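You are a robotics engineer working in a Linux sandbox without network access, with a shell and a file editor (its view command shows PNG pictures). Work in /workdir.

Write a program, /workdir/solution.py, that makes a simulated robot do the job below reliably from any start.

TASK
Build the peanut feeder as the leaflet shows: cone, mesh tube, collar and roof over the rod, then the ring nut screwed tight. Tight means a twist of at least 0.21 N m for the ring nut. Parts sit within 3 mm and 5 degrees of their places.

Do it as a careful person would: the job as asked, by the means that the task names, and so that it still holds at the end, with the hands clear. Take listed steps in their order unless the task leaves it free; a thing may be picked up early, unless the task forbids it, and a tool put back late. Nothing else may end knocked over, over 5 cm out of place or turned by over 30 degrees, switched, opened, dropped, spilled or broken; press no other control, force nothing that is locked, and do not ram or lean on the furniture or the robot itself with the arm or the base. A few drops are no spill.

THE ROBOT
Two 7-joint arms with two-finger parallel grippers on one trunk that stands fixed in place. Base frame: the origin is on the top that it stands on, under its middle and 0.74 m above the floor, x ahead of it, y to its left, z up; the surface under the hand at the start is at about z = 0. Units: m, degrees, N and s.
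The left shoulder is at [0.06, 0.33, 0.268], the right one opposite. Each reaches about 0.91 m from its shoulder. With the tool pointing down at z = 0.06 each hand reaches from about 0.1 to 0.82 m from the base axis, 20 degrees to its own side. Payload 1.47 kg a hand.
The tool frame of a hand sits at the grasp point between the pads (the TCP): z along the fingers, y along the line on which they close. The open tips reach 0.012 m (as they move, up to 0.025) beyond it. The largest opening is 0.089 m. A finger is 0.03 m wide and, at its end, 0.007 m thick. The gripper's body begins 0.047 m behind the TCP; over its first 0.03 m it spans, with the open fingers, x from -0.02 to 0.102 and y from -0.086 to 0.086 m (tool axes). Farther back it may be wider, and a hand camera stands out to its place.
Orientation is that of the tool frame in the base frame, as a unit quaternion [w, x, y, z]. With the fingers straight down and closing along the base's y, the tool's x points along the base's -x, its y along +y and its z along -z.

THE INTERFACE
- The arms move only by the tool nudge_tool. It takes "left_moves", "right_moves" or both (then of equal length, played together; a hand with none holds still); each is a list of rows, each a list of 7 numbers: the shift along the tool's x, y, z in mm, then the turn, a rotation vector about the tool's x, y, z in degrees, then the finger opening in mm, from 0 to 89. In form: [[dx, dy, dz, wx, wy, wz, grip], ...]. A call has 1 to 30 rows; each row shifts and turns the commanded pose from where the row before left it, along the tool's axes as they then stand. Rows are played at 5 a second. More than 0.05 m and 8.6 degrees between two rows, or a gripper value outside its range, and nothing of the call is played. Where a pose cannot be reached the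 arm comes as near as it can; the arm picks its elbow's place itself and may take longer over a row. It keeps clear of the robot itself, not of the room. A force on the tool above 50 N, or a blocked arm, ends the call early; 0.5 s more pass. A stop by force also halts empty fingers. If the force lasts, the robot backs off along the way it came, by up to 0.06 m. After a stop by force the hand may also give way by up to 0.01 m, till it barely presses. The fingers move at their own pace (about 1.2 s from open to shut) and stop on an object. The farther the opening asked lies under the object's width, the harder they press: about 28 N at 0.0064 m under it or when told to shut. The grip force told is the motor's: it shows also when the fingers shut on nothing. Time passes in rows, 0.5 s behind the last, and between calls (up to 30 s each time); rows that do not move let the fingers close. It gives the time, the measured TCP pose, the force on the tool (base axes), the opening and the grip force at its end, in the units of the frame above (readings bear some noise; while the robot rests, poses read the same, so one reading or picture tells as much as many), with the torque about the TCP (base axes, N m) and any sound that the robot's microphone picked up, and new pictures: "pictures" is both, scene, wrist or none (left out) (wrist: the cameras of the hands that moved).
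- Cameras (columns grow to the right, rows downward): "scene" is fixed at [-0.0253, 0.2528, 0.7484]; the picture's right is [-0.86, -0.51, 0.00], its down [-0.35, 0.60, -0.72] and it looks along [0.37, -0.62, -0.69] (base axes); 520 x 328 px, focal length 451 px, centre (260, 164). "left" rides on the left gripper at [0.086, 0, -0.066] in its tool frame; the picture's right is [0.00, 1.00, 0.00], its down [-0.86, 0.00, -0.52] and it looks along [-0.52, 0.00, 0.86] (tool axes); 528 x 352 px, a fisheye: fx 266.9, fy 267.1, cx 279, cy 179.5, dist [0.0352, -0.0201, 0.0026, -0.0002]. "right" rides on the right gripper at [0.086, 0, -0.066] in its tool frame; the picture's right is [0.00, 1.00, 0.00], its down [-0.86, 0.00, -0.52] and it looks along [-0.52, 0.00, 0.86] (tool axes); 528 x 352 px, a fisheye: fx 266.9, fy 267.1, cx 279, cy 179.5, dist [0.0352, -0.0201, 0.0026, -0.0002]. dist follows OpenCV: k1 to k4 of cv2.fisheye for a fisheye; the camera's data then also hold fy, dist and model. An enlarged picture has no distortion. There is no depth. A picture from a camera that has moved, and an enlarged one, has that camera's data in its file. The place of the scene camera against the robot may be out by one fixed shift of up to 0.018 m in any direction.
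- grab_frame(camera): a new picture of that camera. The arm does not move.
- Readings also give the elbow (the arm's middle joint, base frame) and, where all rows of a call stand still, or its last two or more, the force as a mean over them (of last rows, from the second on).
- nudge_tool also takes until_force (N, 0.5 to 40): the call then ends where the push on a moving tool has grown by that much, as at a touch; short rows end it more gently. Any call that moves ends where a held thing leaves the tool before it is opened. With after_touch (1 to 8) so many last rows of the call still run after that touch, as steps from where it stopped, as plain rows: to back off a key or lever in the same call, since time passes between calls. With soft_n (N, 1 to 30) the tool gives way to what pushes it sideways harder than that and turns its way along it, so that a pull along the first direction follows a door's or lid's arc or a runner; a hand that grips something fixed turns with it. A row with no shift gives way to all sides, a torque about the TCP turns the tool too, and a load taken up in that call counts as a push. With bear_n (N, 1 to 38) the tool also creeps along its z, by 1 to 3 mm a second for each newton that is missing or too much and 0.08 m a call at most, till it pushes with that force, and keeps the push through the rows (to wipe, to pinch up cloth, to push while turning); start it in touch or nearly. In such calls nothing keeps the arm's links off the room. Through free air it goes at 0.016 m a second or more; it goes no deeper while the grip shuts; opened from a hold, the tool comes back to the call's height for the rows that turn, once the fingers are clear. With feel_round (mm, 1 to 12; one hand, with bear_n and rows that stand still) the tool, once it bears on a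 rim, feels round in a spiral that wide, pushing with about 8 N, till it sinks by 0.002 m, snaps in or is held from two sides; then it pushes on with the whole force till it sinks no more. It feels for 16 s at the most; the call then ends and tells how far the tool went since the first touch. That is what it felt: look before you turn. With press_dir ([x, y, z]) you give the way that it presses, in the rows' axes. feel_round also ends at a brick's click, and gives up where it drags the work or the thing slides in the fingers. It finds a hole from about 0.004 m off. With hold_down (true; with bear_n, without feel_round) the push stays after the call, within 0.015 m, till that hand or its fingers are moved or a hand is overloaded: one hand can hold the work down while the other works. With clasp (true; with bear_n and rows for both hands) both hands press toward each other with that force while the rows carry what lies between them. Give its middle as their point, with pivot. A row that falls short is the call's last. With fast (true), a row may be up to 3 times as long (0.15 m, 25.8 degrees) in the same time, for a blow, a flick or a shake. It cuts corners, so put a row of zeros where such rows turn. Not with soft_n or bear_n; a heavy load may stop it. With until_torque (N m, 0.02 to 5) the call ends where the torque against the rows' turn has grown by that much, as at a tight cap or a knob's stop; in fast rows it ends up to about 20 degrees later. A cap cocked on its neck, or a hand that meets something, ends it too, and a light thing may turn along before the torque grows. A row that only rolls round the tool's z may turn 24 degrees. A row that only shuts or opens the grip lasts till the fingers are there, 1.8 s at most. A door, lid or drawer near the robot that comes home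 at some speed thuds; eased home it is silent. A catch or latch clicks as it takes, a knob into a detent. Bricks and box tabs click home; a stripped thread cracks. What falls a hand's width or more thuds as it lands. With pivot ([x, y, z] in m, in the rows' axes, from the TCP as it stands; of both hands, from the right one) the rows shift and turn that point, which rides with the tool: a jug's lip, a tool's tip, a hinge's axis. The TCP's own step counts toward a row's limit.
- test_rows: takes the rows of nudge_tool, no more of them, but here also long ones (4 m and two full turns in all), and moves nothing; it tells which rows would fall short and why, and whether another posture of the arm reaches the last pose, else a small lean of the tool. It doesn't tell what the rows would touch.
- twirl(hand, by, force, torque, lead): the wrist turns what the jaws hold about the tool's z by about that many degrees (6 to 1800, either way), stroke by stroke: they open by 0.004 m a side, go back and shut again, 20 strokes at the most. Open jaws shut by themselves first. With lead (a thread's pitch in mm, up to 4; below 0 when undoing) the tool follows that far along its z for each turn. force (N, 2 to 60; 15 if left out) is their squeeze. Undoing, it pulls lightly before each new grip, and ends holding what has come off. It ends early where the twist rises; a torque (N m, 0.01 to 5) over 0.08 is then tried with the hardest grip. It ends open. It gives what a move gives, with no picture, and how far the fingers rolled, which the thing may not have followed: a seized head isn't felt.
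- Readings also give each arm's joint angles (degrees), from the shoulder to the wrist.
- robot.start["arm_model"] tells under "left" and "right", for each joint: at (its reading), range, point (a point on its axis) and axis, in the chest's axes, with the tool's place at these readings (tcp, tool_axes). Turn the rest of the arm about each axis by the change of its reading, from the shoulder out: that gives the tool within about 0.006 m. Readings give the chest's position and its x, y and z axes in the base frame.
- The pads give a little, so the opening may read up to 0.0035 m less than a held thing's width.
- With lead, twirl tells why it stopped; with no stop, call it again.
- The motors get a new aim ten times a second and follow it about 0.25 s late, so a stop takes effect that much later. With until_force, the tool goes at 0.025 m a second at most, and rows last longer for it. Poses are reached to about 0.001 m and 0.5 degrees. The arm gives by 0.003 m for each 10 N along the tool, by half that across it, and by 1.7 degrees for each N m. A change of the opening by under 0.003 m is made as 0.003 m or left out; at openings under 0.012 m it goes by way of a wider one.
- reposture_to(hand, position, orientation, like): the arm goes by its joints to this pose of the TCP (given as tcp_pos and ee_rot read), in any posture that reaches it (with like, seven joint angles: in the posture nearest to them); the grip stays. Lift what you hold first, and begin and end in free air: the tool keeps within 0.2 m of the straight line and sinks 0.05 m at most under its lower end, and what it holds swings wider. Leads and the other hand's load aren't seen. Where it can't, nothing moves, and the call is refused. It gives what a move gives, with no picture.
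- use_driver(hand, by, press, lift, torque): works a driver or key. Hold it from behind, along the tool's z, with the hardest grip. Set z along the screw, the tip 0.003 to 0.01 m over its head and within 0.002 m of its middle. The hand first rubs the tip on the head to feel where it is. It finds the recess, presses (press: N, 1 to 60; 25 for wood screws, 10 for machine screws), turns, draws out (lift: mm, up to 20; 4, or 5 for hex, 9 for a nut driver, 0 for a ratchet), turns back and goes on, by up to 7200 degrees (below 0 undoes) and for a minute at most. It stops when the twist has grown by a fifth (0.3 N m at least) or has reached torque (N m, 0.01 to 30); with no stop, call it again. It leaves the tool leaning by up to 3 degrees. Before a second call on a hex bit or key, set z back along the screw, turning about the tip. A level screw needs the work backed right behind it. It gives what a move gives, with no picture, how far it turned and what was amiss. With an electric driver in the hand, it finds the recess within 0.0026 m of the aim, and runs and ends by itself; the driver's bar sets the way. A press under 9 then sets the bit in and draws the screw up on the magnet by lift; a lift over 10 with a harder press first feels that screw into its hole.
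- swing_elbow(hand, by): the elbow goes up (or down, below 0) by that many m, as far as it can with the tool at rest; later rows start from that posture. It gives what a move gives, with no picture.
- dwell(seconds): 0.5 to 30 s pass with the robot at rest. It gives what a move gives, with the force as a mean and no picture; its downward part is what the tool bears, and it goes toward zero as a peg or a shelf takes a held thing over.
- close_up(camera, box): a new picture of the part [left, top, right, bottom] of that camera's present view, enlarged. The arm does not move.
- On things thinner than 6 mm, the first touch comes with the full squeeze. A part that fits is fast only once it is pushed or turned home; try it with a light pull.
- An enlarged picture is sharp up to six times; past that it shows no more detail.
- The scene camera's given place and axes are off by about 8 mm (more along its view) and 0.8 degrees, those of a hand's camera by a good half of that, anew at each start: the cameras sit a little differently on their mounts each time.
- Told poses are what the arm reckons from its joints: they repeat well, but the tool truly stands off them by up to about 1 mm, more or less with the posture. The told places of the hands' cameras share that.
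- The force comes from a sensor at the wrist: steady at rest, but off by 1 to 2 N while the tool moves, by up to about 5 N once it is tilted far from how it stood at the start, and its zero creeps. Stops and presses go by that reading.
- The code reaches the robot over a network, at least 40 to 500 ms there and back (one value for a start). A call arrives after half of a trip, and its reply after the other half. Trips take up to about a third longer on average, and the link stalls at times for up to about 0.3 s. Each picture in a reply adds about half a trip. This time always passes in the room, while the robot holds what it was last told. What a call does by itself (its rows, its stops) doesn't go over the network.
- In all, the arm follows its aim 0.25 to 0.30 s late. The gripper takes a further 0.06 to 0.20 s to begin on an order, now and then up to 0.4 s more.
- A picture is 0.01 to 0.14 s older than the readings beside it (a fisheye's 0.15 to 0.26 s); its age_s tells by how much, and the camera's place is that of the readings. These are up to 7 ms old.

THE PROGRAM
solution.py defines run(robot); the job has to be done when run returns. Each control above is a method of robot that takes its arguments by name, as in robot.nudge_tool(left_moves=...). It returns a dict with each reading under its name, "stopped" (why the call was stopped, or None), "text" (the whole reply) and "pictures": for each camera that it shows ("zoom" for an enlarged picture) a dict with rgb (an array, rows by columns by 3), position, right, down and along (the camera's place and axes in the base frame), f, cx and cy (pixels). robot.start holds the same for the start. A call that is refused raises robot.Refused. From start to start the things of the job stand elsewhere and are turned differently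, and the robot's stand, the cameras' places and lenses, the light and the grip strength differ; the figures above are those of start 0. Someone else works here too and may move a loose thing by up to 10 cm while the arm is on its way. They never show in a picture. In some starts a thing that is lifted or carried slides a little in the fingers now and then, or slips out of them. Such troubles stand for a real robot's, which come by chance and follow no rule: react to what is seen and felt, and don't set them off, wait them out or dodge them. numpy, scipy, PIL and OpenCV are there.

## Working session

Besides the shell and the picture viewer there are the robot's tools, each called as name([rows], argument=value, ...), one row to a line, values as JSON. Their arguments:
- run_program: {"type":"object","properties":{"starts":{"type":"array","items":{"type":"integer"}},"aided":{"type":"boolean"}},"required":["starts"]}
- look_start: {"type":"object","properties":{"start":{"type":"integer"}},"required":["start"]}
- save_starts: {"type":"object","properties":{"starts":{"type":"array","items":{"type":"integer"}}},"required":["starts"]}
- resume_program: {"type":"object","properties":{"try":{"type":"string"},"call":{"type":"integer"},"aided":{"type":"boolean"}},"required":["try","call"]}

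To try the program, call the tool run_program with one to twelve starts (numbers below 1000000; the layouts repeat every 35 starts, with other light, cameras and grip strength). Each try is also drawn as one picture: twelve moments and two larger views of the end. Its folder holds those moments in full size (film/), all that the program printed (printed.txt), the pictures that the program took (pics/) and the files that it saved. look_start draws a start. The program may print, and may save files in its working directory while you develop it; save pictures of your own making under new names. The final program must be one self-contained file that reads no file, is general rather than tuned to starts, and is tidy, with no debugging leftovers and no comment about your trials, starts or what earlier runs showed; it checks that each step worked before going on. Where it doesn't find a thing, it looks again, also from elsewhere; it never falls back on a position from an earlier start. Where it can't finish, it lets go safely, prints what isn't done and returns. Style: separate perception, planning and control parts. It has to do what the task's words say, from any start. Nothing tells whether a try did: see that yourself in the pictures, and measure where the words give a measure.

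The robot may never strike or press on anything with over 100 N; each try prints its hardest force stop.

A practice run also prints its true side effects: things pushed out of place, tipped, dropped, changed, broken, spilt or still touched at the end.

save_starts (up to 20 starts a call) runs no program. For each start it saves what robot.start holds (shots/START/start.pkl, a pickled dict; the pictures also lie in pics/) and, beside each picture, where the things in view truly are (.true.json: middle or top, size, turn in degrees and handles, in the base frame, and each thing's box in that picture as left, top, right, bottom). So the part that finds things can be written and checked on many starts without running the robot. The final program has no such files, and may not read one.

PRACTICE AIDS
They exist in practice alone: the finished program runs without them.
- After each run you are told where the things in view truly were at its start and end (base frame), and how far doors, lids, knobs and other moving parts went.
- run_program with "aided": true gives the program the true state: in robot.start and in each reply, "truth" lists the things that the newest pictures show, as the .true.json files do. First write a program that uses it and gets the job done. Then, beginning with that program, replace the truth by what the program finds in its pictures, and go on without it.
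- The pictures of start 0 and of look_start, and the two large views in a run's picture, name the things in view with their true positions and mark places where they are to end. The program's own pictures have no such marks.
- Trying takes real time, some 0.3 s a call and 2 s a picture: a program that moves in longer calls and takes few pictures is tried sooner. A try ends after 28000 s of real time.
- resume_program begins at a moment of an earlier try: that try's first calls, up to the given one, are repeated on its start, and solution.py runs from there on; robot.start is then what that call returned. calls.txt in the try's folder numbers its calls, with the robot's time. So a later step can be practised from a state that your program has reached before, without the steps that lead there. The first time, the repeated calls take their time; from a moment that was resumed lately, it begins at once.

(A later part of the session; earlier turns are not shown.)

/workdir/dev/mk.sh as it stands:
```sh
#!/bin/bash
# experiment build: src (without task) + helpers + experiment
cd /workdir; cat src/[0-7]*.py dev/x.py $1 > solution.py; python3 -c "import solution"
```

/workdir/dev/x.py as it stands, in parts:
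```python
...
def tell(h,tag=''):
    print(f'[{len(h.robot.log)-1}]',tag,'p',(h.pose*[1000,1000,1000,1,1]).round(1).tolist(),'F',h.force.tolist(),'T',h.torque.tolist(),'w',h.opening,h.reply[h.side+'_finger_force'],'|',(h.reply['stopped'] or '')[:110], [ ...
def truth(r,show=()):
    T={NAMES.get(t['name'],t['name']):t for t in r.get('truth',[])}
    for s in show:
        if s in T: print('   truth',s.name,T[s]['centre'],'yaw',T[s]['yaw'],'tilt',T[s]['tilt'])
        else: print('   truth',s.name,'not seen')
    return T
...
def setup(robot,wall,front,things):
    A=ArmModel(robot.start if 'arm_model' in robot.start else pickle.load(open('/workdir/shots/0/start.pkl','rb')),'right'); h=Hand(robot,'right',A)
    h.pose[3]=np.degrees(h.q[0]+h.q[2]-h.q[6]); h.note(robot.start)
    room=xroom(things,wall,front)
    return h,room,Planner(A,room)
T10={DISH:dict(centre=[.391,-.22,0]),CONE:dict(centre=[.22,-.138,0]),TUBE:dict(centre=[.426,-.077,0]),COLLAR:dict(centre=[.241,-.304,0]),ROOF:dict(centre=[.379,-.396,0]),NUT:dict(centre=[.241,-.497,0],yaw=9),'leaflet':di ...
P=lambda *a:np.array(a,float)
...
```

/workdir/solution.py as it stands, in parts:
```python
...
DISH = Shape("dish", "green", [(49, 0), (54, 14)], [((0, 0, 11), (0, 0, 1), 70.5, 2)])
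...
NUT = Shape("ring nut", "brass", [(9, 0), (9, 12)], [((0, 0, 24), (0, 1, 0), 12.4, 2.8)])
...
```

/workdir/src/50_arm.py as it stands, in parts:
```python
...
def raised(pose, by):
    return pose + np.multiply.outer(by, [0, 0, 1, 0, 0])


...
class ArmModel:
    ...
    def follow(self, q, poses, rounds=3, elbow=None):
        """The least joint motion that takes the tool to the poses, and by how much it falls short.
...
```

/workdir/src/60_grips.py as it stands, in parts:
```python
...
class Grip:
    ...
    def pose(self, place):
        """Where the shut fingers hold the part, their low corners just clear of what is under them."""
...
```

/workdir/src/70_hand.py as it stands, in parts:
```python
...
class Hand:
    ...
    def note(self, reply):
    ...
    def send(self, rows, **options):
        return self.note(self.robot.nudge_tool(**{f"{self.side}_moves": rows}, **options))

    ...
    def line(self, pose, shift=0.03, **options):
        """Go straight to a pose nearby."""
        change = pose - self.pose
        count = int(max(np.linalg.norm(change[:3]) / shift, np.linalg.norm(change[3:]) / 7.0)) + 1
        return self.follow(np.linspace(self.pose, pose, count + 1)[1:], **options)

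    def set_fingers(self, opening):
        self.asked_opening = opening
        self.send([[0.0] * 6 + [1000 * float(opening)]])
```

View /workdir/dev/b.png

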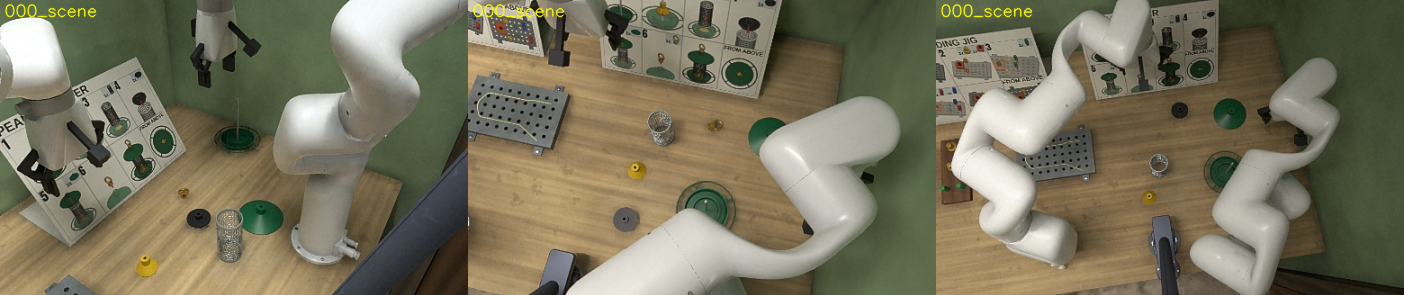

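```bash
cd /workdir && cat > dev/e13.py <<'EOF'
def main(robot):
    h,room,pl=setup(robot,-.66,.72,T10); h.asked_opening=0
    def spin(a,step=20,**kw):
        n=int(abs(a)/step+.99); h.pose[3]-=a/2; return h.send([[0,0,0,0,0,a/n,1000*h.asked_opening]]*n,**kw)
    def peek():
        T=truth(robot.grab_frame(camera='scene')); print('   ',[(s.name,T[s]['centre'],T[s]['yaw']) for s in (NUT,DISH) if s in T])
    h.set_fingers(.04); spin(-90,23); h.line(raised(h.pose,-.003)); h.set_fingers(0); tell(h); peek()
    h.send([[0]*7]*4,bear_n=26); tell(h,'bear')
    for k in range(4):
        spin(6,2,bear_n=26); tell(h)
        if h.torque[2]>.33: break
    peek(); h.send([[0]*7]*2,bear_n=3); tell(h,'eased'); h.set_fingers(.04); tell(h,'open'); peek()
    h.set_fingers(0); h.send([[0]*7]*4,bear_n=30); tell(h,'bear')
    for k in range(7):
        spin(-3,1,bear_n=30); tell(h)
    peek(); h.set_fingers(.04); h.line(raised(h.pose,.08))
    print(np.degrees(h.q).round(1)); q=h.q[None]
    for e in (.05,.1,.15):
        q,_=h.arm.follow(q,h.pose[None],rounds=6,elbow=e)
        r=robot.reposture_to(hand='right',position=h.reply['right_tcp_pos'],orientation=h.reply['right_ee_rot'],like=np.degrees(q[0]).tolist()); h.note(r)
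        print(np.degrees(q[0]).round(1),np.degrees(h.q).round(1),r['time']); tell(h)
    q=h.q[None]; P0=h.pose.copy()
    for d in np.linspace(0,1,10): q,_=h.arm.follow(q,(P0+d*P(-.1,0,0,60,0))[None])
    h.line(P0+P(-.1,0,0,60,0)); print(np.degrees(q[0]).round(1),np.degrees(h.q).round(1))
EOF
bash dev/mk.sh dev/e13.py
```

```text
(no output)
```

resume_program(try="014_start10", call=199, aided=true)

```text
start 10: the program ran to its end; ended at 399 s after 30 calls; force stops 0; side effects: none; picture: runs/017_start10/film.png
truly, at the start (base frame, m): feeder dish middle [0.391, -0.22, 0.079], turned -4.0 degrees; feeder cone middle [0.22, -0.138, 0.017], turned 144.0 degrees; mesh tube middle [0.426, -0.077, 0.055], turned 4.0 degrees; tube collar middle [0.241, -0.304, 0.012], turned 40.0 degrees; feeder roof middle [0.379, -0.396, 0.018], turned 88.0 degrees; ring nut middle [0.241, -0.497, 0.007], turned 9.0 degrees; peanut feeder leaflet middle [0.625, -0.251, 0.133], turned -91.0 degrees
truly, at the end (base frame, m): feeder dish middle [0.393, -0.221, 0.079], turned 116.0 degrees; feeder cone middle [0.393, -0.221, 0.021], turned -110.0 degrees; mesh tube middle [0.394, -0.222, 0.059], turned 140.0 degrees; feeder roof middle [0.394, -0.222, 0.132], turned -168.0 degrees; ring nut middle [0.393, -0.221, 0.17], turned 128.0 degrees; bending pin middle [0.315, 0.458, 0.028], turned -90.0 degrees; brass roller middle [0.385, 0.486, 0.028], turned -90.0 degrees; peanut feeder leaflet middle [0.625, -0.251, 0.133], turned -91.0 degrees; bending pin middle [0.315, 0.508, 0.028], turned -90.0 degrees; brass roller middle [0.45, 0.486, 0.028], turned -90.0 degrees; bending jig leaflet middle [0.639, 0.35, 0.133], turned -90.0 degrees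; wire guide middle [0.36, 0.605, 0.025], turned -90.0 degrees; stop block middle [0.3, 0.605, 0.025], turned -90.0 degrees; bow former middle [0.435, 0.61, 0.028], turned -90.0 degrees
 -0.01] w 0.0296 26.4 |  []
[7]  p [394.6, -219.3, 170.1, 9.1, -0.7] F [0.1, 1.4, 13.7] T [-0.01, 0.14, -0.05] w 0.0293 25.7 |  []
[8]  p [394.9, -219.8, 159.3, 2.8, -0.5] F [1.7, 0.0, 12.1] T [-0.02, 0.15, -0.01] w 0.0296 25.1 |  []
[9]  p [396.1, -220.0, 158.0, -2.9, -1.0] F [-3.8, -1.7, 26.4] T [-0.18, 0.22, 0.05] w 0.0289 24.5 |  []
[10]  p [397.3, -220.9, 158.0, -8.9, -0.8] F [-0.8, -3.1, 25.3] T [-0.18, 0.17, 0.1] w 0.0276 24.9 |  []
    [('ring nut', [0.391, -0.22, 0.17], 105.0), ('dish', [0.391, -0.22, 0.079], 108.0)]
[12] eased p [393.8, -220.7, 158.1, -9.1, -0.4] F [3.2, 0.6, 4.3] T [-0.11, -0.05, 0.03] w 0.0276 25.2 |  []
[13] open p [393.7, -220.7, 158.0, -9.2, -0.2] F [0.4, 0.0, 0.4] T [0.0, 0.07, 0.0] w 0.0401 0.1 |  []
    [('ring nut', [0.388, -0.22, 0.17], 105.0), ('dish', [0.388, -0.22, 0.079], 109.0)]
[16] bear p [396.2, -220.7, 158.4, -9.4, -0.4] F [-10.9, -4.2, 31.4] T [-0.27, 0.42, -0.05] w 0.0272 26.0 |  []
[17]  p [397.2, -221.7, 158.0, -6.2, -0.8] F [-8.4, -6.6, 29.7] T [-0.24, 0.31, -0.04] w 0.0268 26.0 |  []
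[18]  p [399.0, -221.8, 157.8, -3.7, -0.8] F [-3.3, -5.7, 27.8] T [-0.21, 0.35, -0.21] w 0.0268 25.9 |  []
[19]  p [399.4, -221.4, 157.9, -0.8, -0.8] F [-3.1, -5.2, 29.4] T [-0.24, 0.39, -0.22] w 0.0268 26.2 |  []
[20]  p [399.6, -221.1, 158.0, 2.4, -0.8] F [-3.7, -5.3, 29.5] T [-0.21, 0.32, -0.23] w 0.0268 26.1 |  []
[21]  p [399.8, -220.7, 158.0, 5.3, -0.9] F [-4.5, -5.0, 31.7] T [-0.23, 0.39, -0.21] w 0.0268 26.2 |  []
[22]  p [400.0, -220.4, 158.1, 8.3, -0.8] F [-2.9, -2.3, 31.0] T [-0.28, 0.46, -0.26] w 0.0268 25.9 |  []
[23]  p [400.0, -220.0, 158.1, 11.6, -0.9] F [-1.8, -2.4, 28.6] T [-0.27, 0.39, -0.19] w 0.0268 26.1 |  []
    [('ring nut', [0.394, -0.221, 0.17], 127.0), ('dish', [0.394, -0.221, 0.079], 116.0)]
[ -2.7 -24.   18.7 140.3   8.8  62.5  -1.4]
[ -5.4 -24.3  21.2 140.1   9.6  62.8  -2.1] [ -2.8 -23.9  18.7 140.2   8.7  62.6  -1.4] 394.0
[27]  p [395.1, -221.0, 221.6, 11.9, -0.1] F [0.3, -0.1, 0.2] T [0.01, 0.07, 0.01] w 0.0395 0.1 |  []
[-24.8 -29.1  38.  139.5  19.3  65.3 -10.6] [-25.4 -29.2  38.3 139.4  19.9  65.5 -11.2] 395.4
[28]  p [395.1, -221.0, 222.2, 11.9, -0.2] F [0.4, 0.0, 0.1] T [-0.01, 0.06, -0.01] w 0.0395 0.0 |  []
[-39.7 -36.6  49.5 138.5  29.   69.6 -19.2] [-36.6 -34.4  47.1 138.6  26.8  68.6 -17.3] 396.6
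[29]  p [395.5, -220.8, 222.9, 11.8, -0.2] F [0.5, 0.0, 0.2] T [-0.01, 0.09, 0.0] w 0.0395 0.1 |  []
[-10.7 -50.4  28.8 153.   22.8  74.8 -69.5] [-10.9 -50.7  28.8 153.3  23.1  74.7 -69.8]
```

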